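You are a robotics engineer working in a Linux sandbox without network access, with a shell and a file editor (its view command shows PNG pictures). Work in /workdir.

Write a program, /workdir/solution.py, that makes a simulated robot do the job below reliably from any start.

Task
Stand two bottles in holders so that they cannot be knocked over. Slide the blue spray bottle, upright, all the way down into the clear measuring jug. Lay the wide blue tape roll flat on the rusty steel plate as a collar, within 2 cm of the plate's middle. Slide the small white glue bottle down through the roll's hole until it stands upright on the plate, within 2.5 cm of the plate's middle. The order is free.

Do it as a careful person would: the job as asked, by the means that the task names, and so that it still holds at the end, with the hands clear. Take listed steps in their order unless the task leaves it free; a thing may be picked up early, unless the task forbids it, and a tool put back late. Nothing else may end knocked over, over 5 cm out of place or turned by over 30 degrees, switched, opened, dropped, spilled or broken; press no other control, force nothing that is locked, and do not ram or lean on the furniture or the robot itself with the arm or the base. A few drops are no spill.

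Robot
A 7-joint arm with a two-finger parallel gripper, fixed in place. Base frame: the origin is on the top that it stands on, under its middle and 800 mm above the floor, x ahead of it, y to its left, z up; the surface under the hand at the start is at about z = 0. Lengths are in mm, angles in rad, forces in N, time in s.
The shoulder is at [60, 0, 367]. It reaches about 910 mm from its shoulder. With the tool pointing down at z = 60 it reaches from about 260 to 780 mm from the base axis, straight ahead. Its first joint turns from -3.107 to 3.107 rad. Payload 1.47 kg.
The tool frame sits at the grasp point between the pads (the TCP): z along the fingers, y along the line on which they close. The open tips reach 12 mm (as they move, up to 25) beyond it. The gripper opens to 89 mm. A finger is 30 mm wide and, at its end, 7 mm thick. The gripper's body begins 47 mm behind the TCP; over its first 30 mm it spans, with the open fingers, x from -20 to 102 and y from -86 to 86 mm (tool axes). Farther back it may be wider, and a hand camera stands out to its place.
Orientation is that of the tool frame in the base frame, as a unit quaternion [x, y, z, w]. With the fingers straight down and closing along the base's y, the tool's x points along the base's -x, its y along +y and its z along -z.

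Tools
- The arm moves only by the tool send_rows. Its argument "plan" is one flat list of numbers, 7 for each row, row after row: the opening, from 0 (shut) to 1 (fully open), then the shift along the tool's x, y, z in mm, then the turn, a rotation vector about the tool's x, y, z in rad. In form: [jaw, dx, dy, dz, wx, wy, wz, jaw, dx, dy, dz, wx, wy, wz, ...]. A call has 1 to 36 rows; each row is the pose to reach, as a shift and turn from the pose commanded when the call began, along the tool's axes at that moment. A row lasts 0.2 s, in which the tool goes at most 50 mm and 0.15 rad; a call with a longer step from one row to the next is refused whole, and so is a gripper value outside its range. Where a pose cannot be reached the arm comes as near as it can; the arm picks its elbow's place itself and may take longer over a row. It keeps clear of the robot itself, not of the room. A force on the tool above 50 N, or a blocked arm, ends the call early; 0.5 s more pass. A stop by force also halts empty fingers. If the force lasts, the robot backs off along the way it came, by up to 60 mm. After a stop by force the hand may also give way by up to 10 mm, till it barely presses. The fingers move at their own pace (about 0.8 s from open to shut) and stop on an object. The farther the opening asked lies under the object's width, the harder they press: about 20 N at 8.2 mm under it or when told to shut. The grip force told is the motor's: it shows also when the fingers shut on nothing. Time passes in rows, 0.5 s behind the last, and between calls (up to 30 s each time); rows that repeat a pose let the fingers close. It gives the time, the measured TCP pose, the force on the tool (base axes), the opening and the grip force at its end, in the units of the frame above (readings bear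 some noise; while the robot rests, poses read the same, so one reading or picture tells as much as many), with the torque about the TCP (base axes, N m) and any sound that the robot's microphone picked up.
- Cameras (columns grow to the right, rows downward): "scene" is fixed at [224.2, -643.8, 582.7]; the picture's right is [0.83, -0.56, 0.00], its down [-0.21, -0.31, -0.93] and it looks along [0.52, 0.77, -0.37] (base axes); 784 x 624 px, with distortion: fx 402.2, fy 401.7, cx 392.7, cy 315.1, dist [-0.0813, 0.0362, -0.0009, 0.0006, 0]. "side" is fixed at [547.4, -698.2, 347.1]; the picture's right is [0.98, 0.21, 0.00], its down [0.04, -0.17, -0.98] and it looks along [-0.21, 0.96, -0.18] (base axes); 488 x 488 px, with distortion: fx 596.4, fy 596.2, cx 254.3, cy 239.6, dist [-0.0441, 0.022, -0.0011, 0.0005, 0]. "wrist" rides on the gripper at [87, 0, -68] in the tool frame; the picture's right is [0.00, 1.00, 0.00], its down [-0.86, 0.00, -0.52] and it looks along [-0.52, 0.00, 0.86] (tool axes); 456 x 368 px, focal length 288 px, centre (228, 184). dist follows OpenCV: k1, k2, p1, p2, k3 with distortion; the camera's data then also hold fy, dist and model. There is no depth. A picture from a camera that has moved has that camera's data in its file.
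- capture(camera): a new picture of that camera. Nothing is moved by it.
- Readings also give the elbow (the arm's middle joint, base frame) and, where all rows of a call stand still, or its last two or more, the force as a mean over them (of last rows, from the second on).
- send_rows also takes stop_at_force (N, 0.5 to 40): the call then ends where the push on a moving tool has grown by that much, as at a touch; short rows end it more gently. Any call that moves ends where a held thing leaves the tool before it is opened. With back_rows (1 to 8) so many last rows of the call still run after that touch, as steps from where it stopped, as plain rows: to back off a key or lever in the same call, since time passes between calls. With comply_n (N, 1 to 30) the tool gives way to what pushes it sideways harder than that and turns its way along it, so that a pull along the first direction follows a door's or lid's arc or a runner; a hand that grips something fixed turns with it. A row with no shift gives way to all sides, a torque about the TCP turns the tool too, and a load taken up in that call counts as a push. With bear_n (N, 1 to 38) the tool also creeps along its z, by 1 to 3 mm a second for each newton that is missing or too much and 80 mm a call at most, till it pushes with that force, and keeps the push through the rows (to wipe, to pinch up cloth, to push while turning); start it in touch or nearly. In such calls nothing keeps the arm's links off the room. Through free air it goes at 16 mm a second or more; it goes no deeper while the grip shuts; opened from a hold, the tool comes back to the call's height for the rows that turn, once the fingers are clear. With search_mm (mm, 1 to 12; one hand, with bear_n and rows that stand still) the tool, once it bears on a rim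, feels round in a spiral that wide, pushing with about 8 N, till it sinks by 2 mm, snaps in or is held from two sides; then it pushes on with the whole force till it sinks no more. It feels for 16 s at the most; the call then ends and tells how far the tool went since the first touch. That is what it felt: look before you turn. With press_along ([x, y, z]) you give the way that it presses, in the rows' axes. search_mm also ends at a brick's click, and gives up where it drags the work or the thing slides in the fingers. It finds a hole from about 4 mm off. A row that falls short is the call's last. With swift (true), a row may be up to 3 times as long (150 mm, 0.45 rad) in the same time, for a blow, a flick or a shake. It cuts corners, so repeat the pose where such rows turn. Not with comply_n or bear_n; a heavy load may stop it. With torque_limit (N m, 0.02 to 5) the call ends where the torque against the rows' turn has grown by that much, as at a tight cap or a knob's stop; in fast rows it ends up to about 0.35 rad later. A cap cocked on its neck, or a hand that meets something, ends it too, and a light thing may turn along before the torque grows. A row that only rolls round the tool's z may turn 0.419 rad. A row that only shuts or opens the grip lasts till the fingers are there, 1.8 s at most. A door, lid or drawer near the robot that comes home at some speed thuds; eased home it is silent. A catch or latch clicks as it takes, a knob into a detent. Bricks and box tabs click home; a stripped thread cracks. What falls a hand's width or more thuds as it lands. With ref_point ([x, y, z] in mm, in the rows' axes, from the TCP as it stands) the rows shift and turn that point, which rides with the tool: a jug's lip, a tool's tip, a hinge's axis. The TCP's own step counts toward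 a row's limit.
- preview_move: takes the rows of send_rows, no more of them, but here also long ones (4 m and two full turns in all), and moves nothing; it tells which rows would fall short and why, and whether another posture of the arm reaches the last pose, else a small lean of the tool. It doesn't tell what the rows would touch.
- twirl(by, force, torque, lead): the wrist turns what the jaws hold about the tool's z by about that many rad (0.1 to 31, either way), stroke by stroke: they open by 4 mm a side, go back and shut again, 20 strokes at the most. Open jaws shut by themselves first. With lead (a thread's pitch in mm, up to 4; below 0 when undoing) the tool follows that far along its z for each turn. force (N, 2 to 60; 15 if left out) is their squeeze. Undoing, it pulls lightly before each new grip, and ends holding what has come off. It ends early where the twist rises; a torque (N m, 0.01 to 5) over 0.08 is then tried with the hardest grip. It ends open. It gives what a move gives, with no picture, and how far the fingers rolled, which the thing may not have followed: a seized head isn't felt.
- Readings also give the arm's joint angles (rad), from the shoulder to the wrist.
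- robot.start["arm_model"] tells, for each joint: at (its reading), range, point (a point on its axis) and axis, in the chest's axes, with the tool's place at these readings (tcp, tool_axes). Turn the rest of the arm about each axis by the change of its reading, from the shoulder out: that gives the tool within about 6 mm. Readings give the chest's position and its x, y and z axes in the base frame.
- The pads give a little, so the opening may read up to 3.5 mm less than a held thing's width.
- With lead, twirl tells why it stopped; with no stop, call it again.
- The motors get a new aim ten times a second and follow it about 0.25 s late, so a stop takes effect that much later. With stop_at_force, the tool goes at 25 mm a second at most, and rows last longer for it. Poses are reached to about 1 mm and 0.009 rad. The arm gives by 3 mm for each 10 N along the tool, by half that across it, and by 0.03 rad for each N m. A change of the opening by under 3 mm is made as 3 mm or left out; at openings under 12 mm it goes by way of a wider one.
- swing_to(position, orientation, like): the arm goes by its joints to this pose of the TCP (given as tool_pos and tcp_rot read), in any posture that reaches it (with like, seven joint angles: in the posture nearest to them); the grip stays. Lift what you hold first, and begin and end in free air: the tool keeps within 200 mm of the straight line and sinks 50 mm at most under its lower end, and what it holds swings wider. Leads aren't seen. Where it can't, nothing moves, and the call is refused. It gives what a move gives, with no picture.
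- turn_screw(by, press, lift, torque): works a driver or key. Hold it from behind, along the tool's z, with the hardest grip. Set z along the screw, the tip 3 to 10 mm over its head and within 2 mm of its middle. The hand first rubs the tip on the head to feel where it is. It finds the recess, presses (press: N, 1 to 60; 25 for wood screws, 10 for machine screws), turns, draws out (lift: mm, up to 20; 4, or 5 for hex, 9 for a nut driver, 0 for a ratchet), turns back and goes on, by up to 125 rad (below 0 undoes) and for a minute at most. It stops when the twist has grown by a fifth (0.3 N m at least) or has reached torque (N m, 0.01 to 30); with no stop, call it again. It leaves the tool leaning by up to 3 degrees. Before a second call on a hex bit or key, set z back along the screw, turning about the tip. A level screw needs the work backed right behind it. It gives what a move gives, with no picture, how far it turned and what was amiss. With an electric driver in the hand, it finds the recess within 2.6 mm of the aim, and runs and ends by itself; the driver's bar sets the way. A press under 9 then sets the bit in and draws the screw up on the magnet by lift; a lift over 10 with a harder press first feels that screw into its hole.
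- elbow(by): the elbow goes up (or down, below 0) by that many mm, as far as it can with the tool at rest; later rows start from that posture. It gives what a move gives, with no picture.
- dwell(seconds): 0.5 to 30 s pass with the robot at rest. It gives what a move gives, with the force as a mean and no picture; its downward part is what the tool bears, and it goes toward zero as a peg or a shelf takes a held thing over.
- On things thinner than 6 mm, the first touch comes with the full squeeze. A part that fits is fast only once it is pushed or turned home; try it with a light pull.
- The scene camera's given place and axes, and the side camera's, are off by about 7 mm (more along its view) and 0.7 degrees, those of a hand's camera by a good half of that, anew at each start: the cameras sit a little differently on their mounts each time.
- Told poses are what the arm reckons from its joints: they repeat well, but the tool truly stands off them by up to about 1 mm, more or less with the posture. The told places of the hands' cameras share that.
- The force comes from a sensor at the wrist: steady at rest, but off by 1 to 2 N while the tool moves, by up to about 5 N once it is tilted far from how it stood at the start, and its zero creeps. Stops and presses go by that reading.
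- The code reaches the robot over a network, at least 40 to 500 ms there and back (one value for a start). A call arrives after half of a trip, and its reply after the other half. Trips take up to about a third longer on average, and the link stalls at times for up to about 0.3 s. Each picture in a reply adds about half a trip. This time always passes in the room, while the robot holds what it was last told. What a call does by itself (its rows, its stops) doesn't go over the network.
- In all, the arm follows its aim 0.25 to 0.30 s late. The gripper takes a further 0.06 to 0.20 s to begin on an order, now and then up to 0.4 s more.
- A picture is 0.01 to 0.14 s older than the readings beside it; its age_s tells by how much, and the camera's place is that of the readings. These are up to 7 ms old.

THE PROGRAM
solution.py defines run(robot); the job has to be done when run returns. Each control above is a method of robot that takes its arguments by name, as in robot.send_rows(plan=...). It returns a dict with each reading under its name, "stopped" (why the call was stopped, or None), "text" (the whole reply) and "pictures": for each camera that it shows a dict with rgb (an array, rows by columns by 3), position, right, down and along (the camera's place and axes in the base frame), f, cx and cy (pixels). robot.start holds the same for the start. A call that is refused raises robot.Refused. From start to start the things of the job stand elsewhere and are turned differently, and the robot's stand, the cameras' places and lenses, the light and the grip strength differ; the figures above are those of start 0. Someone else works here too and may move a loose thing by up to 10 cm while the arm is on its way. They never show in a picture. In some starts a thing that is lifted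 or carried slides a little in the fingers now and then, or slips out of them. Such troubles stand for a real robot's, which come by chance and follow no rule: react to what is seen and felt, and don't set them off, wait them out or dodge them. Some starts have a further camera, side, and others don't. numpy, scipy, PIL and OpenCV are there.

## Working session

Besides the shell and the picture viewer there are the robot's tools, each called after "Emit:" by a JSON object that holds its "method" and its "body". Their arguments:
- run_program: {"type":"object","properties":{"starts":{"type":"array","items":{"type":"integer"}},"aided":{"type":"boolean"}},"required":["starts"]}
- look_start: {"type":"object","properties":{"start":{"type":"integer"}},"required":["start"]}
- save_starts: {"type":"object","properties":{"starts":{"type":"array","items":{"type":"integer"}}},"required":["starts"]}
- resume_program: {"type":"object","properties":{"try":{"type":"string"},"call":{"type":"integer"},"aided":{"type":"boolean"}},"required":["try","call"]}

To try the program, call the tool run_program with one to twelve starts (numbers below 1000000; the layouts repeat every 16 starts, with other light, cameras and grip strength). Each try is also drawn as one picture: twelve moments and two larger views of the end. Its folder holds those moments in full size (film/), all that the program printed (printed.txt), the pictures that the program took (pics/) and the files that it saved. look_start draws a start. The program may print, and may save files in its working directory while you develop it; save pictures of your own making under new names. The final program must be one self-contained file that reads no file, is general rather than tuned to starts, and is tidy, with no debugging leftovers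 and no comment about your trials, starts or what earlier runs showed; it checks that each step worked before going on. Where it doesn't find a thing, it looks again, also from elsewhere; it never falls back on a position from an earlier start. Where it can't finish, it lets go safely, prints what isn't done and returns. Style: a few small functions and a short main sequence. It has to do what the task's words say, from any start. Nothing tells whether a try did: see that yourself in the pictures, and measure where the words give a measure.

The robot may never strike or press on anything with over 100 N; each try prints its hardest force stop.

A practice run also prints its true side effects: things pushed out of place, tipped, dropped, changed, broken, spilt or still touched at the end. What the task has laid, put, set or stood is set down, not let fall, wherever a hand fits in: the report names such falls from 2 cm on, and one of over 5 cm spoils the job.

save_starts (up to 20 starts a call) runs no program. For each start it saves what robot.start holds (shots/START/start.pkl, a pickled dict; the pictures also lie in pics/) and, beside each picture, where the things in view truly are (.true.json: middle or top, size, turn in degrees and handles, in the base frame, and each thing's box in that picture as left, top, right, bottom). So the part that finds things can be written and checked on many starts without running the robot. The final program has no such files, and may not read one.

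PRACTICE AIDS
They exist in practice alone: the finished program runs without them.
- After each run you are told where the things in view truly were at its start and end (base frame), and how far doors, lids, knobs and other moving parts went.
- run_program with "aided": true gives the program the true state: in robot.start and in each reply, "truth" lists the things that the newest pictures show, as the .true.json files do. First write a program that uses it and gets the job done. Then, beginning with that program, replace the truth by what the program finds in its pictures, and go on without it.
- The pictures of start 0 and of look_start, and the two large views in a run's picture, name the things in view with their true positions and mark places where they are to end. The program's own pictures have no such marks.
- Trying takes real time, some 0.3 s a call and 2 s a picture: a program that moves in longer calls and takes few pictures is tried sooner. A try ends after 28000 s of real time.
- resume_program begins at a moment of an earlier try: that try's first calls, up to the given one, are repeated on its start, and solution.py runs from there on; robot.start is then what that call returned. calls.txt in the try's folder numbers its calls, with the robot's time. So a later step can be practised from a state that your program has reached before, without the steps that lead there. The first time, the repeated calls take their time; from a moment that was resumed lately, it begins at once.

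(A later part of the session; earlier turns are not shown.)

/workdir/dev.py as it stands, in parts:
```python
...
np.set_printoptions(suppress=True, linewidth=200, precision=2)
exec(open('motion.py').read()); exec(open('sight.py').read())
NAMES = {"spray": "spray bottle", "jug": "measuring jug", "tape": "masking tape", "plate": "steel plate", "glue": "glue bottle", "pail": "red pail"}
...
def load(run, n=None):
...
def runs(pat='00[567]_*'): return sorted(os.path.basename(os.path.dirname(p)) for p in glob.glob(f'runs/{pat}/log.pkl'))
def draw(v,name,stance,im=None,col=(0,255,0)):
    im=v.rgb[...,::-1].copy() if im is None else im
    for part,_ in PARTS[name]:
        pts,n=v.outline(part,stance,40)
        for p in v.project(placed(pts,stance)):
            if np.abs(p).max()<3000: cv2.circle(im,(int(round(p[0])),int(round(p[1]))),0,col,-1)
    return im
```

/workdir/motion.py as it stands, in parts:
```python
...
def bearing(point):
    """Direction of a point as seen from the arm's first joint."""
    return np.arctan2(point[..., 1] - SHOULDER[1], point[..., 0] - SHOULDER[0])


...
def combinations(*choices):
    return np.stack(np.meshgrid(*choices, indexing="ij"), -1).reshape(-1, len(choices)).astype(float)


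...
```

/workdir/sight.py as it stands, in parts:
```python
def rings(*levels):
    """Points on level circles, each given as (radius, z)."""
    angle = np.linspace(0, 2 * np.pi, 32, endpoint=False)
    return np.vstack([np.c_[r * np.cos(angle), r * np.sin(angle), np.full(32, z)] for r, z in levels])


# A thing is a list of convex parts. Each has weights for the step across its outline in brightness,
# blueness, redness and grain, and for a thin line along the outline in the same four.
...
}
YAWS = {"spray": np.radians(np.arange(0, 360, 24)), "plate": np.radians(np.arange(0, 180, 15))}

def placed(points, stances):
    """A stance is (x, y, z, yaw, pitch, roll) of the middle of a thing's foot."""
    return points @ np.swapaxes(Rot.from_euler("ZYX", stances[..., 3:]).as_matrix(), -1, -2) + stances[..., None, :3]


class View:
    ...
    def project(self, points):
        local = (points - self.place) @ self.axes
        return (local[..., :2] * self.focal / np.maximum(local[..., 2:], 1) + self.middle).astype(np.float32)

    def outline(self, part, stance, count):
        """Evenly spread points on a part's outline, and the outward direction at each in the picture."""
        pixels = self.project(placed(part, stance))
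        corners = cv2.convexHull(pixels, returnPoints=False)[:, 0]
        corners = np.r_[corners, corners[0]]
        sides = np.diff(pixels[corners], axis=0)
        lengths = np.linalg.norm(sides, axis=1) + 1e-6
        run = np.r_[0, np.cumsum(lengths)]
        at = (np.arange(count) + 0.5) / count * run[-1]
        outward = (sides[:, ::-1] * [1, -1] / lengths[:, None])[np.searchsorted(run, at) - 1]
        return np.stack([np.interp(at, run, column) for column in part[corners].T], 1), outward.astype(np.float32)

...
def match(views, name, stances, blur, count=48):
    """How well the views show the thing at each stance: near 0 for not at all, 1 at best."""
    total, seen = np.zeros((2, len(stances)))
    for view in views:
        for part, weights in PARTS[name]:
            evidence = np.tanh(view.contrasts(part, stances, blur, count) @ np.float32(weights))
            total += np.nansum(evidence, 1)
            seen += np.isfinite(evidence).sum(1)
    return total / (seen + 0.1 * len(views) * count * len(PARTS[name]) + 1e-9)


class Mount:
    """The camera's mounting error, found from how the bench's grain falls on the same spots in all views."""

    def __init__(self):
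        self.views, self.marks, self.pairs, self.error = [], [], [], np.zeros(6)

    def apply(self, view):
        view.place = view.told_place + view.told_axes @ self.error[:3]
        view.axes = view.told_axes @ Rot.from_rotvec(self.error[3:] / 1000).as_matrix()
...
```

```bash
cd /workdir && python - <<'E'
s=open('sight.py').read()
a=s.index('BLUE = '); b=s.index('YAWS =')
s=s[:a]+'''HEAD = [(x, y, z) for y in (-12, 12) for x, z in ((-40, 202), (-44, 223), (21, 222), (35, 210), (39, 185))]
PARTS = {
    "spray": [(rings((41, 0), (41, 83), (22, 130)) * [1, 0.65, 1], [0, 2.5, 0, 0, 0, 0, 0, 0]),
              (np.array(HEAD, float), [1.5, 0.5, 0, 0, 0, 0, 0, 1]),
              (combinations([-57, -45], [-7.5, 7.5], [212, 221]), [0, 2.5, 0, 0, 0, 0, 0, 0])],
    "jug": [(rings((51, 0), (60, 145)), [-3, 5, 0, 0, 0, 0, 0, 1]),
            (rings((49, 4)), [3, 5, 0, 0, 0, 0, 0, 1]),
            (rings((58.5, 145)), [0, 0, 0, 0, 0, 5, 0, 1])],
    "tape": [(rings((56, 0), (56, 25)), [0, 2.5, 0, 0, 0, 0, 0, 0]), (rings((41.5, 25)), [0, -2.5, 0, 0, 0, 0, 0, 0])],
    "plate": [(combinations([-85, 85], [-55, 55], [0, 12]), [-2, 3, 0, 0, 0, 0, 0, 1.5])],
    "glue": [(rings((18, 1), (18, 87), (13.5, 120)), [2, 3, 0, -0.3, 0, 0, 0, 1.5])],
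    "pail": [(rings((130, 0), (150, 361)), [0, 0, 2, 0, 0, 0, 0, 0])],
}
'''+s[b:]
a=s.index('class Mount')
s=s[:a]+'''def refine(views, name, stance, spread):
    """Closes in on the best stance nearby, from blurred pictures to sharp ones."""
    random = np.random.default_rng(0)
    for blur in (7, 5, 4, 3, 2, 1.2, 0.8):
        trials = stance + random.normal(size=(40 * np.count_nonzero(spread), 6)) * spread * blur
        stance = trials[np.argsort(-match(views, name, trials, blur))[:10]].mean(0)
    return match(views, name, stance[None], 1)[0], stance


def search(views, name, middles, keep):
    """The likeliest (score, stance) pairs in 96 mm squares about the given stances, best first."""
    steps = np.arange(-42, 43, 12)
    square = combinations(steps, steps, [0], [0], [0], [0])
    found = []
    for middle in middles:
        near = [view for view in views if view.shows(middle[:3], 150)]
        tries = [middle + square + [0, 0, 0, yaw, 0, 0] for yaw in YAWS.get(name, [0])]
        scores = np.concatenate([match(near, name, stances, 8, 24) for stances in tries])
        found.append((scores.max(), np.vstack(tries)[scores.argmax()], near))
    spread = [1, 1, 0, 0.02 * (name in YAWS), 0, 0]
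    found = [refine(near, name, stance, spread) for _, stance, near in sorted(found, key=lambda f: -f[0])[:keep]]
    return sorted(found, key=lambda f: -f[0])


'''+s[a:]
s=s.replace('''    def outline(self''','''    def shows(self, point, margin):
        reach = margin * self.focal / np.linalg.norm(point - self.place)
        return (np.abs(self.project(point) - self.middle) < self.middle + reach).all()

    def outline(self''')
s=s.replace("0.1 * len(views) * count * len(PARTS[name]) + 1e-9)","0.25 * len(views) ** 0.5 * count * len(PARTS[name]) + 1e-9)")
open('sight.py','w').write(s)
E
cat > c4.py <<'E'
from dev import *
from multiprocessing import Pool
G=combinations(np.arange(-100,1000,96),np.arange(-800,850,96),[0],[0],[0],[0]); r=np.hypot(G[:,0]-60,G[:,1]); G=G[(r>100)&(r<920)&(np.abs(bearing(G))<1.6)]
def work(r):
    V=load(r); S=[v for v in V if v.tag=='survey']; T=S[-1].T; out=r; res={}
    for n in sys.argv[1].split(','):
        t=time.time(); F=search(S,n,G,12); res[n]=F
        if n not in T: out+=f' | {n} {F[0][0]:.2f} {F[0][1][:2].round()}'; continue
        d=[np.linalg.norm(s[:2]-T[n][:2]) for _,s in F]
        g=[i for i in range(len(F)) if d[i]<25]; b=[i for i in range(len(F)) if d[i]>50]
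        out+=f' | {n} '+(f'{F[g[0]][0]:.2f} e{d[g[0]]:.0f}' if g else 'MISS')+f' f{F[b[0]][0]:.2f}{"!" if not g or b[0]<g[0] else ""} {time.time()-t:.0f}s'
    print(out,flush=True); return r,res
if __name__=='__main__':
    R=dict(Pool(2).map(work,runs(sys.argv[2] if len(sys.argv)>2 else '00[567]_*'),1)); pickle.dump(R,open('cands.pkl','wb'))
E
export OMP_NUM_THREADS=1 OPENBLAS_NUM_THREADS=1; time python c4.py spray,jug,tape,plate,glue,pail
```

```text
005_start0 | spray 0.56 e1 f0.20 21s | jug 0.36 e1 f0.28 4s | tape 0.79 e1 f0.18 2s | plate 0.45 e2 f0.70! 8s | glue 0.73 e3 f0.41 1s | pail MISS f0.10! 1s
006_start1 | spray 0.57 e1 f0.18 24s | jug 0.39 e1 f0.28 4s | tape 0.88 e0 f0.21 3s | plate 0.68 e1 f0.55 8s | glue 0.74 e2 f0.41 1s | pail MISS f0.09! 1s
006_start5 | spray 0.52 e1 f0.16 22s | jug 0.23 e0 f0.27! 2s | tape 0.81 e1 f0.13 2s | plate 0.58 e1 f0.51 6s | glue 0.76 e1 f0.37 1s | pail MISS f0.09! 1s
006_start4 | spray 0.46 e1 f0.20 28s | jug 0.35 e0 f0.22 3s | tape 0.87 e2 f0.13 2s | plate 0.72 e2 f0.55 7s | glue 0.70 e4 f0.41 1s | pail MISS f0.10! 1s
006_start6 | spray 0.59 e2 f0.26 23s | jug 0.32 e1 f0.28 2s | tape 0.76 e1 f0.21 1s | plate 0.60 e1 f0.47 6s | glue 0.73 e2 f0.40 1s | pail 0.37 e6 f0.10 1s
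006_start7 | spray 0.56 e1 f0.20 21s | jug 0.34 e1 f0.34 2s | tape 0.83 e1 f0.16 2s | plate 0.40 e2 f0.54! 7s | glue 0.69 e1 f0.43 1s | pail MISS f0.08! 1s
006_start8 | spray 0.63 e0 f0.26 28s | jug 0.28 e1 f0.30! 2s | tape 0.81 e1 f0.23 2s | plate 0.40 e0 f0.45! 6s | glue 0.68 e1 f0.40 1s | pail 0.34 e8 f0.09 1s
007_start10 | spray 0.46 e2 f0.16 26s | jug 0.30 e2 f0.23 4s | tape 0.80 e1 f0.13 4s | plate 0.56 e2 f0.54 9s | glue 0.68 e2 f0.44 2s | pail MISS f0.07! 1s
007_start11 | spray 0.46 e0 f0.17 26s | jug 0.28 e1 f0.31! 3s | tape 0.82 e1 f0.16 2s | plate 0.43 e1 f0.46! 9s | glue 0.67 e2 f0.37 1s | pail 0.41 e2 f0.10 1s
007_start12 | spray 0.58 e2 f0.19 34s | jug 0.33 e3 f0.21 3s | tape 0.84 e2 f0.14 2s | plate 0.64 e3 f0.57 7s | glue 0.73 e3 f0.44 2s | pail MISS f0.07! 1s
007_start13 | spray 0.59 e2 f0.20 27s | jug 0.37 e2 f0.20 3s | tape 0.85 e1 f0.14 2s | plate 0.69 e2 f0.56 8s | glue 0.72 e2 f0.42 1s | pail MISS f0.07! 1s
007_start14 | spray 0.56 e1 f0.18 30s | jug 0.33 e1 f0.21 3s | tape 0.86 e1 f0.14 2s | plate 0.57 e1 f0.55 9s | glue 0.78 e1 f0.45 1s | pail MISS f0.08! 1s
007_start2 | spray 0.50 e2 f0.20 25s | jug 0.35 e1 f0.24 3s | tape 0.84 e1 f0.13 2s | plate 0.70 e2 f0.52 7s | glue 0.66 e2 f0.42 1s | pail MISS f0.07! 1s
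007_start15 | spray 0.64 e1 f0.22 41s | jug 0.35 e2 f0.20 5s | tape 0.84 e3 f0.15 3s | plate 0.71 e2 f0.57 8s | glue 0.73 e0 f0.47 1s | pail MISS f0.07! 1s
007_start21 | spray 0.61 e1 f0.18 24s | jug 0.30 e1 f0.30! 3s | tape 0.86 e1 f0.12 2s | plate 0.68 e1 f0.58 7s | glue 0.80 e2 f0.40 1s | pail MISS f0.07! 1s
007_start3 | spray 0.54 e2 f0.22 26s | jug 0.33 e2 f0.24 3s | tape 0.85 e1 f0.12 2s | plate 0.74 e2 f0.57 11s | glue 0.72 e3 f0.41 1s | pail 0.47 e5 f0.11 2s
007_start6 | spray 0.61 e1 f0.19 28s | jug 0.31 e1 f0.29 3s | tape 0.78 e1 f0.15 2s | plate 0.53 e1 f0.54! 7s | glue 0.71 e3 f0.35 1s | pail 0.30 e6 f0.11 1s
007_start8 | spray 0.62 e0 f0.20 34s | jug 0.28 e0 f0.30! 3s | tape 0.77 e1 f0.17 3s | plate 0.33 e1 f0.55! 9s | glue 0.66 e1 f0.39 1s | pail 0.28 e7 f0.10 1s
007_start9 | spray 0.52 e1 f0.16 29s | jug 0.34 e2 f0.22 3s | tape 0.83 e1 f0.14 2s | plate 0.47 e2 f0.56! 7s | glue 0.71 e2 f0.45 1s | pail MISS f0.08! 1s
real	7m0.330s
user	11m30.267s
sys	0m1.530s
```

```bash
cd /workdir && cat > c5.py <<'E'
from dev import *
R=pickle.load(open('cands.pkl','rb')); ims=[]
for n in sys.argv[1].split(','):
  for r in ['005_start0','006_start5','006_start7','007_start8','007_start11','007_start21']:
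    V=[v for v in load(r) if v.tag=='survey']; T=V[-1].T
    for true in (1,0):
        F=[f for f in R[r][n] if (np.linalg.norm(f[1][:2]-T[n][:2])<30)==true]
        sc,st=F[0]; ss=[match([v],n,st[None],1)[0] for v in V]; o=np.argsort(ss)[::-1]
        v=V[o[0]]; c=v.project(st[:3]+[0,0,30]); im=cv2.getRectSubPix(draw(v,n,st),(130,130),tuple(map(float,c))); im=cv2.resize(im,(260,260))
        cv2.putText(im,f'{true} {sc:.2f} '+' '.join('%d'%(100*ss[i]) for i in o if ss[i]!=0),(2,14),0,0.45,(0,255,255),1); ims.append(im)
cv2.imwrite('v/a.png',np.vstack([np.hstack(ims[i:i+6]) for i in range(0,len(ims),6)]))
E
python c5.py plate,jug
```

```text
(no output)
```

View /workdir/v/a.png

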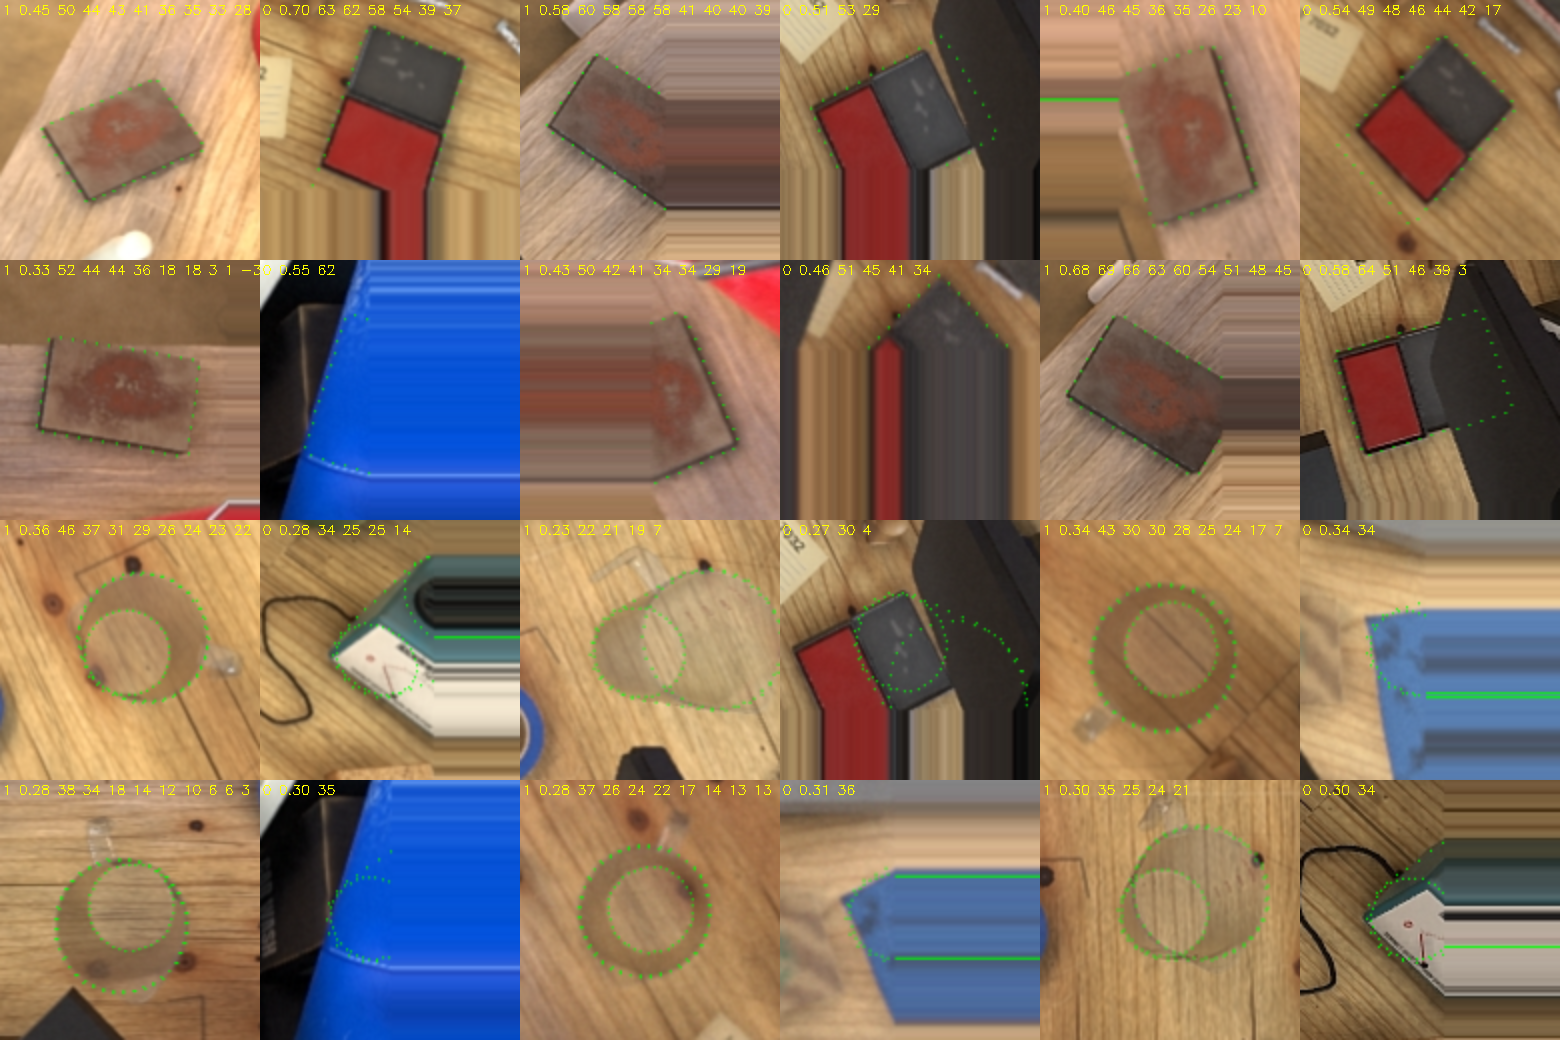

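```bash
cd /workdir && python - <<'E'
s=open('sight.py').read()
a=s.index('# A thing is a list'); b=s.index('YAWS =')
s=s[:a]+'''# A thing is a list of convex parts: its points, how soft its outline is (mm), and weights for what shows across
# that outline: a step in brightness, blueness, redness and grain, a thin line in the same four, and sheer contrast.
HEAD = np.array([(x, y, z) for y in (-12, 12) for x, z in ((-40, 202), (-44, 223), (21, 222), (35, 210), (39, 185))])
PARTS = {
    "spray": [(rings((41, 0), (41, 83), (22, 130)) * [1, 0.65, 1], 0, [0, 2.5, 0, 0, 0, 0, 0, 0, 0]),
              (HEAD, 0, [1.5, 0.5, 0, 0, 0, 0, 0, 1, 0]),
              (combinations([-57, -45], [-7.5, 7.5], [212, 221]), 0, [0, 2.5, 0, 0, 0, 0, 0, 0, 0])],
    "jug": [(rings((51, 0), (60, 145)), 0, [-3, 5, 0, 0, 0, 0, 0, 1, -6]),
            (rings((49, 4)), 0, [3, 5, 0, 0, 0, 0, 0, 1, -6]),
            (rings((58.5, 145)), 0, [0, 0, 0, 0, 0, 5, 0, 1, -3])],
    "tape": [(rings((56, 0), (56, 25)), 0, [0, 2.5, 0, 0, 0, 0, 0, 0, 0]),
             (rings((41.5, 25)), 0, [0, -2.5, 0, 0, 0, 0, 0, 0, 0])],
    "plate": [(combinations([-85, 85], [-55, 55], [0, 12]), 0, [-2, 3, 0, 0, 0, 0, 0, 1.5, -2]),
              (rings((50, 12)) * [1, 0.64, 1], 12, [0, 0, 6, 0, 0, 0, 0, 0, -3])],
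    "glue": [(rings((18, 1), (18, 87), (13.5, 120)), 0, [2, 3, 0, -0.3, 0, 0, 0, 1.5, 0])],
    "pail": [(rings((128, 0), (148, 361)), 6, [0, 0, 2, 0, 0, 0, 0, 0, 0])],
}
'''+s[b:]
a=s.index('    def outline(self'); b=s.index('def refine')
s=s[:a]+'''    def outline(self, points, count):
        """Weights that mix the points into evenly spread ones on their outline, and the outward direction at each."""
        pixels = self.project(points)
        corners = cv2.convexHull(pixels, returnPoints=False)[:, 0]
        corners = np.append(corners, corners[0])
        sides = pixels[corners[1:]] - pixels[corners[:-1]]
        lengths = np.hypot(*sides.T) + 1e-6
        ends = np.cumsum(lengths)
        at = (np.arange(count) + 0.5) / count * ends[-1]
        side = np.searchsorted(ends, at)
        left, mix = (ends[side] - at) / lengths[side], np.zeros((count, len(points)), np.float32)
        mix[np.arange(count), corners[side]], mix[np.arange(count), corners[side + 1]] = left, 1 - left
        return mix, sides[side, ::-1] / lengths[side, None] * np.float32([1, -1])

    def contrasts(self, copies, blur, count):
        """What shows across the outline of a part, for copies of it that lie close together; NaN where unseen."""
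        middle = copies.mean(0)
        mix, outward = self.outline(middle, count)
        pixels = self.project(mix @ copies)
        gap = float(min(max(blur * self.focal / np.linalg.norm(middle.mean(0) - self.place), 1.5), 16))
        layer = self.layers[int(np.log2(gap / 1.3))]
        inner, on, outer = (cv2.remap(layer, pixels + k * gap * outward, None, cv2.INTER_LINEAR,
                                      borderValue=[np.nan] * 4) for k in (-1, 0, 1))
        step = inner - outer
        return np.dstack([step, 2 * on - inner - outer, step ** 2 @ np.float32([1, 1, 1, 0])])


def match(views, name, stances, blur, count=48):
    """How well the views show the thing at each stance: near 0 for not at all, 1 at best."""
    total, seen = np.zeros((2, len(stances)))
    for points, softness, weights in PARTS[name]:
        copies = placed(points, stances).astype(np.float32)
        for view in views:
            evidence = np.tanh(view.contrasts(copies, max(blur, softness), count) @ np.float32(weights))
            total += np.nansum(evidence, 1)
            seen += np.isfinite(evidence).sum(1)
    return total / (seen + (0.1 + 0.12 * len(views)) * count * len(PARTS[name]))


'''+s[b:]
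s=s.replace('''        local = (points - self.place) @ self.axes
        return (local[..., :2] * self.focal / np.maximum(local[..., 2:], 1) + self.middle).astype(np.float32)''','''        local = np.float32(points - self.place) @ np.float32(self.axes)
        return local[..., :2] * self.focal / np.maximum(local[..., 2:], 1) + np.float32(self.middle)''')
s=s.replace("return match(views, name, stance[None], 1)[0], stance","return match(views, name, stance[None], 1)[0], stance").replace("        found.append((scores.max(), np.vstack(tries)[scores.argmax()], near))","        found.append((scores.max(), np.vstack(tries)[scores.argmax()]))").replace("found = [refine(near, name, stance, spread) for _, stance, near in","found = [refine(views, name, stance, spread) for _, stance in")
s=s.replace("np.arange(0, 360, 24)","np.arange(0, 360, 30)")
s=s.replace('''    total, seen = np.zeros((2, len(stances)))
    for points, softness, weights in PARTS[name]:
        copies = placed(points, stances).astype(np.float32)
        for view in views:
''','''    total, seen = np.zeros((2, len(stances)))
    for points, softness, weights in PARTS[name]:
        copies = placed(points, stances).astype(np.float32)
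        for view in [view for view in views if view.shows(copies[0].mean(0), np.ptp(points, axis=0).max() / 2 + 60)]:
''')
s=s.replace('''        near = [view for view in views if view.shows(middle[:3], 150)]
''','').replace("match(near, name","match(views, name")
open('sight.py','w').write(s)
d=open('dev.py').read()
d=d[:d.index('def draw')]+'''def draw(v,name,stance,im=None,col=(0,255,0)):
    im=v.rgb[...,::-1].copy() if im is None else im
    for part,_,_ in PARTS[name]:
        P=placed(part,stance); mix,n=v.outline(P,40)
        for p in v.project(mix@P):
            if np.abs(p).max()<3000: cv2.circle(im,(int(round(p[0])),int(round(p[1]))),0,col,-1)
    return im
'''
open('dev.py','w').write(d)
E
cat > mine.py <<'E'
from dev import *
from multiprocessing import Pool
G=combinations(np.arange(-100,1000,96),np.arange(-800,850,96),[0],[0],[0],[0]); r=np.hypot(G[:,0]-60,G[:,1]); G=G[(r>100)&(r<920)&(np.abs(bearing(G))<1.6)]
LOC=combinations([-96,0,96],[-96,0,96],[0],[0],[0],[0])
def feats(views,n,st,blur):
    out=[]
    for p,soft,w in PARTS[n]:
        c=placed(p,st[None]).astype('f4'); C=np.concatenate([v.contrasts(c,max(blur,soft),48)[0] for v in views]); out.append(C[np.isfinite(C).all(1)])
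    return out, sum(map(len,out))+(0.1+0.12*len(views))*48*len(out)
def work(r):
    V=load(r); S=[v for v in V if v.tag=='survey']; D=[]; rng=np.random.default_rng(1); out=r
    for n in sys.argv[1].split(','):
        def group(kind,views,T,mids,keep):
            F=search(views,n,mids,keep); lim=30 if n=='glue' else 45
            neg=[f for f in F if np.linalg.norm(f[1][:2]-T[n][:2])>lim]; pos=None
            if kind!='else':
                pos=refine(views,n,T[n],np.array([1,1,0,.02*(n in YAWS),0,0])*.3)
                D.append((n,kind,1,1,feats(views,n,pos[1],1))); D.append((n,kind,8,1,feats(views,n,pos[1]+np.r_[rng.uniform(-6,6,2),0,rng.uniform(-.13,.13)*(n in YAWS),0,0],8)))
            for s,st in neg[:6]: D.append((n,kind,1,0,feats(views,n,st,1))); D.append((n,kind,8,0,feats(views,n,st,8)))
            hit=any(np.linalg.norm(f[1][:2]-T[n][:2])<8 for f in F)
            return (f'{pos[0]:.2f}{"" if hit else "M"}' if pos else '')+'/'+(f'{neg[0][0]:.2f}' if neg else '-')
        out+=f' | {n} '+group('survey',S,S[-1].T,G,10)
        Lk=[v for v in V if v.tag=='look '+n][:2]; T=Lk[0].T; mid=np.r_[T[n][:2]+rng.uniform(-40,40,2),0,0,0,0]
        out+=' '+group('look',Lk,T,mid+LOC,4)+' '+group('one',Lk[:1],T,mid+LOC,3)+' '+group('one',Lk[1:],T,mid+LOC,3)
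        for v in [v for v in V if v.tag=='hover '+n][:1]: out+=' h'+group('one',[v],v.T,np.r_[v.T[n][:2]+rng.uniform(-40,40,2),0,0,0,0]+LOC,3)
        o=[k for k in ('jug','spray','plate','tape','glue') if k!=n][rng.integers(4)]; Lo=[v for v in V if v.tag=='look '+o][:2]
        out+=' '+group('else',Lo,Lo[0].T,np.r_[Lo[0].T[o][:2],0,0,0,0]+LOC,3)
    print(out,flush=True); return D
if __name__=='__main__':
    D=sum(Pool(2).map(work,runs(sys.argv[3] if len(sys.argv)>3 else '00[567]_*'),1),[]); pickle.dump(D,open(sys.argv[2],'wb'))
E
export OMP_NUM_THREADS=1 OPENBLAS_NUM_THREADS=1; time python mine.py jug,plate,glue m1.pkl
```

```text
005_start0 | jug 0.27/0.09 0.36/0.05 0.40/0.03 0.29/0.06 /0.02 | plate 0.35/0.35 0.42/0.12 0.45/0.21 0.36/0.09 /0.09 | glue 0.68/0.32 0.68/0.13 0.67M/0.36 0.63/0.17 h0.64/0.17 /0.20
006_start1 | jug 0.28/0.09 0.39/0.03 0.45/0.05 0.32/0.03 /0.05 | plate 0.47/0.34 0.50/0.06 0.54/- 0.43/0.14 /0.10 | glue 0.67/0.30 0.76/0.22 0.75/0.29 0.72/0.18 h0.65/0.12 /0.13
006_start4 | jug 0.26/0.11 0.35/0.03 0.42/0.04 0.27/0.06 /0.05 | plate 0.48/0.39 0.50/0.18 0.50/- 0.48/0.18 /0.08 | glue 0.64/0.33 0.73/0.28 0.68/0.14 0.73/0.29 h0.69/0.22 /0.19
006_start5 | jug 0.12/0.07 0.37/0.02 0.41/0.04 0.30/0.03 /0.08 | plate 0.44/0.30 0.46/0.06 0.50/- 0.40/- /0.09 | glue 0.68/0.32 0.72/0.25 0.73/0.19 0.66/0.28 h0.56/0.11 /0.17
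006_start6 | jug 0.21/0.08 0.32/0.03 0.32/0.06 0.34/0.03 /0.02 | plate 0.47/0.13 0.50/0.16 0.50/0.17 0.46/0.14 /0.10 | glue 0.64/0.34 0.79/0.10 0.77/0.13 0.76/0.20 h0.70/0.22 /0.26
006_start7 | jug 0.26/0.10 0.31/0.06 0.37/0.06 0.24/0.09 /0.05 | plate 0.34/0.36 0.38/0.06 0.40/- 0.35/- /0.11 | glue 0.63/0.40 0.69/0.14 0.68/0.20 0.66/0.18 h0.71/0.24 /0.28
007_start10 | jug 0.22/0.11 0.33/0.03 0.36/0.04 0.28/0.04 /0.05 | plate 0.42/0.39 0.46/0.08 0.45/- 0.45/0.11 /0.09 | glue 0.63/0.37 0.61/0.14 0.65/0.20 0.52/0.13 /0.26
006_start8 | jug 0.17/0.08 0.31/0.03 0.34/0.06 0.26/0.04 /0.02 | plate 0.30/0.15 0.47/0.27 0.53/0.37 0.37/0.31 /0.09 | glue 0.63/0.28 0.67/0.15 0.76/0.14 0.54/0.22 h0.66/0.20 /0.13
007_start12 | jug 0.24/0.10 0.37/0.02 0.42/0.04 0.29/0.03 /0.02 | plate 0.46/0.38 0.48/0.04 0.50/- 0.42/0.05 /0.10 | glue 0.66/0.36 0.72/0.20 0.69/0.28 0.70/0.19 /0.18
007_start11 | jug 0.18/0.07 0.30/0.03 0.29/0.06 0.29/0.03 /0.04 | plate 0.36M/0.33 0.42/0.06 0.37M/0.11 0.45/0.28 /0.12 | glue 0.62/0.29 0.65/0.11 0.67/0.18 0.60/0.15 /0.28
007_start13 | jug 0.26/0.10 0.33/0.04 0.40/0.02 0.24/0.06 /0.04 | plate 0.47/0.37 0.57/0.10 0.55/0.08 0.56/- /0.08 | glue 0.64/0.36 0.76/0.39 0.73/0.37 0.73/0.37 /0.24
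007_start14 | jug 0.23/0.11 0.38/0.01 0.43/0.04 0.32/0.04 /0.05 | plate 0.40/0.38 0.49/0.19 0.48/0.20 0.46/- /0.10 | glue 0.72/0.38 0.74/0.14 0.74/0.15 0.68/0.16 /0.22
007_start15 | jug 0.24/0.10 0.35/0.03 0.47/0.03 0.25/0.03 /0.02 | plate 0.43/0.39 0.51/- 0.53/- 0.45/- /0.11 | glue 0.65/0.39 0.70/0.11 0.67/0.16 0.68/0.17 /0.22
007_start2 | jug 0.25/0.09 0.34/0.03 0.35/0.06 0.33/0.02 /0.04 | plate 0.48/0.39 0.49/0.11 0.51/- 0.44/0.11 /0.05 | glue 0.61/0.35 0.70/0.15 0.70/0.19 0.65/0.24 /0.21
007_start21 | jug 0.17/0.06 0.42/0.03 0.47/0.06 0.34/0.03 /0.07 | plate 0.45/0.34 0.55/0.01 0.53/- 0.52/- /0.09 | glue 0.74/0.36 0.74/0.13 0.76/0.22 0.66/0.15 /0.18
007_start3 | jug 0.21/0.05 0.34/0.01 0.41/0.01 0.28M/0.03 /0.03 | plate 0.49/0.38 0.56/0.19 0.53/0.19 0.54/0.18 /0.07 | glue 0.65/0.37 0.70/0.13 0.75/0.10 0.60/0.32 /0.17
007_start6 | jug 0.19/0.07 0.32/0.02 0.33/0.04 0.34/0.04 /0.03 | plate 0.42/0.19 0.50/0.16 0.50/0.16 0.46/0.09 /0.09 | glue 0.61/0.32 0.78/0.13 0.77/0.20 0.76/0.26 /0.20
007_start8 | jug 0.16/0.07 0.32/0.04 0.35/0.06 0.27/0.03 /0.04 | plate 0.24/0.19 0.51/0.29 0.47/0.28 0.50/0.30 /0.09 | glue 0.61/0.29 0.66/0.23 0.75/0.31 0.52/0.27 /0.14
007_start9 | jug 0.24/0.11 0.28/0.05 0.36/0.05 0.20/0.05 /0.04 | plate 0.36/0.39 0.44/0.14 0.45M/0.23 0.40/- /0.07 | glue 0.66/0.39 0.63/0.09 0.65/0.21 0.57/0.13 /0.21
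real	3m0.960s
user	4m56.166s
sys	0m2.399s
```

```bash
cd /workdir && cat > train.py <<'E'
from dev import *
from scipy.optimize import minimize
D=sum([pickle.load(open(f,'rb')) for f in sys.argv[2:]],[])
SC=np.array([.15,.08,.06,.35,.12,.05,.03,.15,.1])
for n in sys.argv[1].split(','):
    d=[e for e in D if e[0]==n]; P=len(PARTS[n]); y=np.array([e[3] for e in d]); fine=np.array([e[2]==1 for e in d]); kind=np.array([e[1] for e in d]); den=np.array([e[4][1] for e in d])
    X=[np.concatenate([e[4][0][k] for e in d]).astype(float) for k in range(P)]; I=[np.concatenate([np.full(len(e[4][0][k]),i) for i,e in enumerate(d)]) for k in range(P)]
    w0=np.array([p[2] for p in PARTS[n]],float); sv=kind=='survey'
    th=np.where(fine,np.where(sv,.25,.3),np.where(sv,.18,.22)); wt=np.where(y==1,3,1)*np.where(fine,1,.6)*np.where(sv,2,1)
    def sc(w):
        E=[np.tanh(X[k]@w[k]) for k in range(P)]; return sum(np.bincount(I[k],E[k],len(d)) for k in range(P))/den,E
    def f(w):
        w=w.reshape(P,9)/SC; s,E=sc(w); z=(1-2*y)*(s-th)/.07; L=(wt*np.logaddexp(0,z)).sum()/wt.sum(); g=wt/(1+np.exp(-z))*(1-2*y)/.07/den/wt.sum()
        G=np.array([X[k].T@(g[I[k]]*(1-E[k]**2)) for k in range(P)])/SC; u=w*SC; lam=.03/P
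        return L+lam*(u**2).sum(),(G+2*lam*u).ravel()
    r=minimize(f,(w0*SC).ravel(),jac=True,method='L-BFGS-B',bounds=([(None,None)]*8+[(None,0)])*P); w=r.x.reshape(P,9)/SC
    print(n,f((w0*SC).ravel())[0].round(3),round(r.fun,3)); print(w.round(1).tolist())
    for ww in (w0,w):
        s,_=sc(ww)
        print('  ',*[f'{k}{"" if fi else "~"}: +{np.percentile(s[m&(y==1)],[0,50]) if (m&(y==1)).any() else ""} -{np.percentile(s[m&(y==0)],[100])}' for k in ('survey','look','one','else') for fi in (1,0) for m in [(kind==k)&(fine==fi)]])
E
python train.py jug,plate,glue m1.pkl
```

```text
jug 0.306 0.103
[[-6.6, 6.7, -5.5, -0.7, 1.0, 3.6, -2.6, -0.4, -1.0], [-0.2, 6.7, 0.4, 0.7, 0.2, 7.3, -14.1, 0.2, 0.0], [-1.8, 0.2, 0.0, -1.0, -1.3, 12.9, -12.7, 1.6, 0.0]]
   survey: +[0.12 0.23] -[0.11] survey~: +[0.14 0.24] -[0.15] look: +[0.28 0.34] -[0.06] look~: +[0.29 0.39] -[0.13] one: +[0.2  0.33] -[0.09] one~: +[0.15 0.36] -[0.15] else: + -[0.08] else~: + -[0.15]
   survey: +[0.3  0.44] -[0.15] survey~: +[0.28 0.4 ] -[0.21] look: +[0.42 0.49] -[0.08] look~: +[0.44 0.5 ] -[0.15] one: +[0.35 0.49] -[0.09] one~: +[0.27 0.49] -[0.21] else: + -[0.09] else~: + -[0.22]
plate 0.463 0.084
[[-4.0, 6.0, -4.9, -0.2, -2.7, 6.8, -0.6, -0.4, -0.3], [-0.5, -4.9, 4.2, 0.7, -0.7, -4.0, 1.5, 0.7, -7.2]]
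   survey: +[0.24 0.43] -[0.39] survey~: +[0.27 0.47] -[0.41] look: +[0.38 0.49] -[0.29] look~: +[0.43 0.56] -[0.3] one: +[0.35 0.47] -[0.37] one~: +[0.27 0.42] -[0.38] else: + -[0.12] else~: + -[0.2]
   survey: +[0.23 0.48] -[0.21] survey~: +[0.21 0.52] -[0.22] look: +[0.45 0.55] -[0.2] look~: +[0.52 0.61] -[0.19] one: +[0.42 0.55] -[0.2] one~: +[0.41 0.54] -[0.19] else: + -[0.21] else~: + -[0.28]
glue 0.702 0.118
[[3.6, 1.8, 1.9, 0.0, 1.4, -0.1, 2.4, 0.1, -3.0]]
   survey: +[0.61 0.64] -[0.4] survey~: +[0.61 0.67] -[0.58] look: +[0.61 0.7 ] -[0.39] look~: +[0.6  0.78] -[0.5] one: +[0.52 0.68] -[0.37] one~: +[0.49 0.8 ] -[0.61] else: + -[0.28] else~: + -[0.51]
   survey: +[0.33 0.44] -[0.19] survey~: +[0.34 0.42] -[0.24] look: +[0.39 0.52] -[0.14] look~: +[0.33 0.48] -[0.27] one: +[0.32 0.51] -[0.21] one~: +[0.2  0.51] -[0.41] else: + -[0.15] else~: + -[0.23]
```

```bash
cd /workdir && for r in runs/006_*; do echo $r; grep -E "HELD|TROUBLE|TRUTH|PLAN|RESULT" $r/printed.txt | grep -v "^TRUTH.*tilt 0$" | cut -c1-150 | awk '/HELD|PLAN|TROUBLE|RESULT/{print}' | sed 's/  */ /g' | cut -c1-90| tr '\n' ';'; echo; done; grep -E "swing|rows" runs/006_start4/printed.txt | cut -c1-75 | sed -n 14,34p
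```

```text
runs/006_start1
 PLAN spray 0.0 1.0 [253.9 147.75 215. -0.16 0. ] [645.14 48.72 219. 0.08 0. ] 0.69 0.0; HELD spray [ 0.7 0.9 -0.8] 1; HELD spray [-0.1 0.5 -0.2] 0;RESULT spray [2.8 1. 4. 1.5] 0; PLAN tape 25.0 1.0 [817. 249.33 31.09 0.09 0.44] [596.45 487.5 43.09 -0.01 0.44] 0.82 0.2; HELD tape [ 67.8 -11.4 -59.9] 0; HELD tape [ 292.2 -248.4 -70. ] 0;RESULT tape [ 293. -249. 0. -1.8] 0; PLAN tape 45.0 -1.0 [875.44 147.52 30.58 -0.3 0.79] [560.09 411.46 42.58 -0.88 0.79] 30.7; HELD tape [ 6.7 -4.3 -0.4] 0; HELD tape [ 2. -6.7 -1.9] 0;RESULT tape [ 2. -7. 12. -2.5] 0; PLAN glue 0.0 1.0 [327. 233. 88. 0.72 0. ] [596. 441. 100. 0.69 0. ] 0.22 0.03; HELD glue [ 1. 0.5 -0.6] 1; HELD glue [0.7 0.1 0. ] 0;RESULT glue [ 1. 1. 12. -4.2] 0;
runs/006_start4
 PLAN spray 0.0 1.0 [210.94 175.24 215. 0.49 0. ] [669.87 113.1 219. 0.18 0. ] 0.79 0.0; HELD spray [-0.8 0.8 -0.1] 0; HELD spray [-1.2 0.1 0.4] 1;RESULT spray [ 0.3 0.4 4. -1.7] 0; PLAN tape 40.0 -1.0 [796.56 315.93 31.03 -0.25 0.7 ] [675.14 534.55 43.03 0.6 0.7 ] 0.78 ; HELD tape [ 5.7 -3.7 -0.2] 1; HELD tape [ 6.8 1.7 -0.2] 1;RESULT tape [ 6. 2. 12. 1.4] 0; PLAN glue 30.0 1.0 [469. 564. 88. 2.34 0.52] [649. 573. 100. 0.77 0.52] 0.36 0.36; HELD glue [ 0.1 -0.4 0.7] 0; HELD glue [ 0.4 -0.4 -0.1] 0;RESULT glue [-1. -1. 12. 1.7] 0;
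runs/006_start5
 PLAN spray 20.0 1.0 [263.64 8.71 215. 2.15 0.35] [ 570.45 -480.63 219. -0.76 0.35] 0.7 0.; HELD spray [0.3 0.1 0.2] 0; HELD spray [ 2. -1.5 -20.7] 2;RESULT spray [ 3.4 -3.8 4. -1. ] 0; PLAN tape 0.0 1.0 [ 572.9 -253.11 27. -0.54 0. ] [732.94 90.16 39. 0.24 0. ] 0.01 0.01; HELD tape [ 71.7 -40.4 -59.7] 0; HELD tape [-124.1 -377.5 -70. ] 0;RESULT tape [-124. -378. 0. 2.1] 0; PLAN tape 0.0 1.0 [ 590.57 -297. 27. 0.69 0. ] [732.94 90.16 39. 0.24 0. ] 0.18 0.01; HELD tape [-0.7 0. -0.5] 0;TROUBLE the held thing left the tool; the commanded pose is now the measured one t: 182.6;RESULT tape [ -3. -64. 12. 1.8] 0; PLAN glue 0.0 1.0 [564. -81. 88. -0.16 0. ] [744. 45. 100. 0.07 0. ] 0.0 0.0; HELD glue [-0.6 -0.1 0.1] 0; HELD glue [ 0. -0.5 0.2] 0;RESULT glue [ -24. 805. -804. 1.4] 90;
runs/006_start6
 PLAN spray 0.0 1.0 [498.6 359.56 215. 1.24 0. ] [245.23 162.97 219. 0.72 0. ] 0.06 0.54; HELD spray [ 0.5 -0. 0.1] 1;TROUBLE the held thing left the tool; the commanded pose is now the measured one t: 64.0;RESULT spray [123.1 102.7 0. 3.3] 0; PLAN spray 0.0 1.0 [368.36 265.71 215. 0.99 0. ] [245.23 162.97 219. 0.72 0. ] 0.03 0.54; HELD spray [-0.2 -0.4 0.6] 0; HELD spray [-0.3 -1. -3.7] 0;RESULT spray [ 0.8 -0.7 4. 3. ] 0; PLAN tape 0.0 -1.0 [290.51 -77.95 27. 1.1 0. ] [563.96 158.76 39. 0.57 0. ] 1.44 0.06; HELD tape [ 1.2 -1. 0. ] 0; HELD tape [-0.4 -1.3 -0.9] 1;RESULT tape [ 0. -2. 12. 3.6] 0; PLAN glue 0.0 1.0 [233. 333. 88. 1.09 0. ] [539. 198. 100. 0.39 0. ] 0.3 0.0; HELD glue [-0.6 1.1 -0.5] 0; HELD glue [ 0.8 0.5 -0.9] 0;RESULT glue [ 0. 1. 12. 5.1] 0;
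runs/006_start7
 PLAN spray 0.0 1.0 [343.75 304.62 215. 0.44 0. ] [630.23 30.03 219. 0.05 0. ] 0.04 0.0; HELD spray [ 0.1 1. -0.6] 0; HELD spray [-0.2 1.3 -0.2] 0;RESULT spray [-0.2 1.6 4. -5.4] 0; PLAN tape 35.0 -1.0 [630.82 299.4 31.26 -1.09 0.61] [611.83 608.07 43.26 0.54 0.61] 0.4 0; HELD tape [ 1. -5.8 -1.5] 1; HELD tape [ 6. 3.1 -1.3] 1;RESULT tape [ 6. 3. 12. 0.8] 0; PLAN glue 35.0 1.0 [336. 467. 88. -1.41 0.61] [588. 648. 100. 0.89 0.61] 0.35 0.54; HELD glue [-0.7 1.4 -0.2] 0; HELD glue [-1.5 0. -0.8] 0;RESULT glue [-1. 0. 12. 2.3] 0;
runs/006_start8
 PLAN spray 0.0 1.0 [409.51 476.81 215. 2.02 0. ] [228.5 228.01 219. 0.93 0. ] 0.11 0.1; HELD spray [-0.9 1.1 -0.1] 1; HELD spray [ 0.4 0.5 -0.4] 0;RESULT spray [ 2.8 2.5 4. -3.2] 0; PLAN tape 20.0 1.0 [507.72 158.46 30.68 -2.03 0.35] [769.79 144.69 42.68 -0.88 0.35] 0.35; HELD tape [-56.8 10.9 -60.2] 0; HELD tape [-325.4 75.2 -69. ] 0;RESULT tape [-325. 75. 0. -2.4] 0; PLAN tape 20.0 1.0 [452.28 173.01 30.68 -1.94 0.35] [769.79 144.69 42.68 -0.88 0.35] 0.36; HELD tape [ 0.8 -5.9 -8.7] 5; HELD tape [ 5.7 -3.7 -11.7] 7;RESULT tape [ 6. -3. 12. -1.2] 0; PLAN glue 25.0 1.0 [412. 352. 88. -1.66 0.44] [734. 115. 100. -1.4 0.44] 0.34 0.4; HELD glue [ -0.2 -0.2 -32.9] 2; HELD glue [ 0.5 -2.4 -31.5] 1;RESULT glue [ 0. -3. 12. -5.3] 0;
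   swing t=43.3 at [242.4  147.8  331.2    2.43   0.56] err [ 0.2 -0.5  0. 
   swing t=50.2 at [238.4  207.   331.1    0.86   0.14] err [-0.  -0.2  0.1
   swing t=52.3 at [210.9  175.6  295.     0.49  -0.  ] err [-0.   0.4  0. 
   rows t=58.3 at [211.7  175.5  214.9    0.48  -0.  ] err [ 0.8  0.3 -0.1]
   rows t=62.7 at [210.7  174.4  275.1    0.49   0.  ] err [-0.2 -0.8  0.1]
   swing t=64.6 at [210.6  174.9  399.8    0.49   0.  ] err [-459.3   61.8 
   swing t=66.4 at [395.4  214.1  400.     0.36  -0.  ] err [-274.5  101.  
   swing t=68.1 at [568.   172.9  399.1    0.25   0.  ] err [-101.9   59.8 
   swing t=69.8 at [670.3  113.4  399.6    0.18  -0.  ] err [ 0.4  0.3 -0.4
   rows t=77.8 at [670.3  112.2  227.2    0.18   0.  ] err [ 0.4 -0.9  0.2]
   rows t=80.9 at [669.9  112.7  219.2    0.18   0.  ] err [ 0.  -0.4  6.2]
   rows t=84.7 at [669.7  112.6  299.4    0.18   0.  ] err [-0.4 -0.2  0.3]
   swing t=90.7 at [618.4  542.4  344.3    0.77   0.56] err [ 0.1 -0.7  1. 
   swing t=96.2 at [473.5  575.   297.1   -0.01   0.98] err [ 0.3 -0.4  0.2
   swing t=102.7 at [770.1  343.6  278.4    0.45   0.56] err [-0.2  0.8  0.
   swing t=108.9 at [642.5  418.8  312.3   -0.33   0.98] err [ 0.5 -0.1  0.
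   swing t=112.6 at [796.6  316.   111.    -0.25   0.7 ] err [ 0.   0.1 -0.
   rows t=119.0 at [796.2  316.    31.4   -0.25   0.7 ] err [-0.4  0.1  0.4
   rows t=123.0 at [795.9  315.6   90.2   -0.25   0.69] err [-0.7 -0.3 -0.8
   swing t=125.3 at [706.4  490.7   98.6    0.41   0.7 ] err [ 31.3 -43.8  
   swing t=126.5 at [675.3  534.8  101.2    0.59   0.7 ] err [0.2 0.3 0.2] 
```

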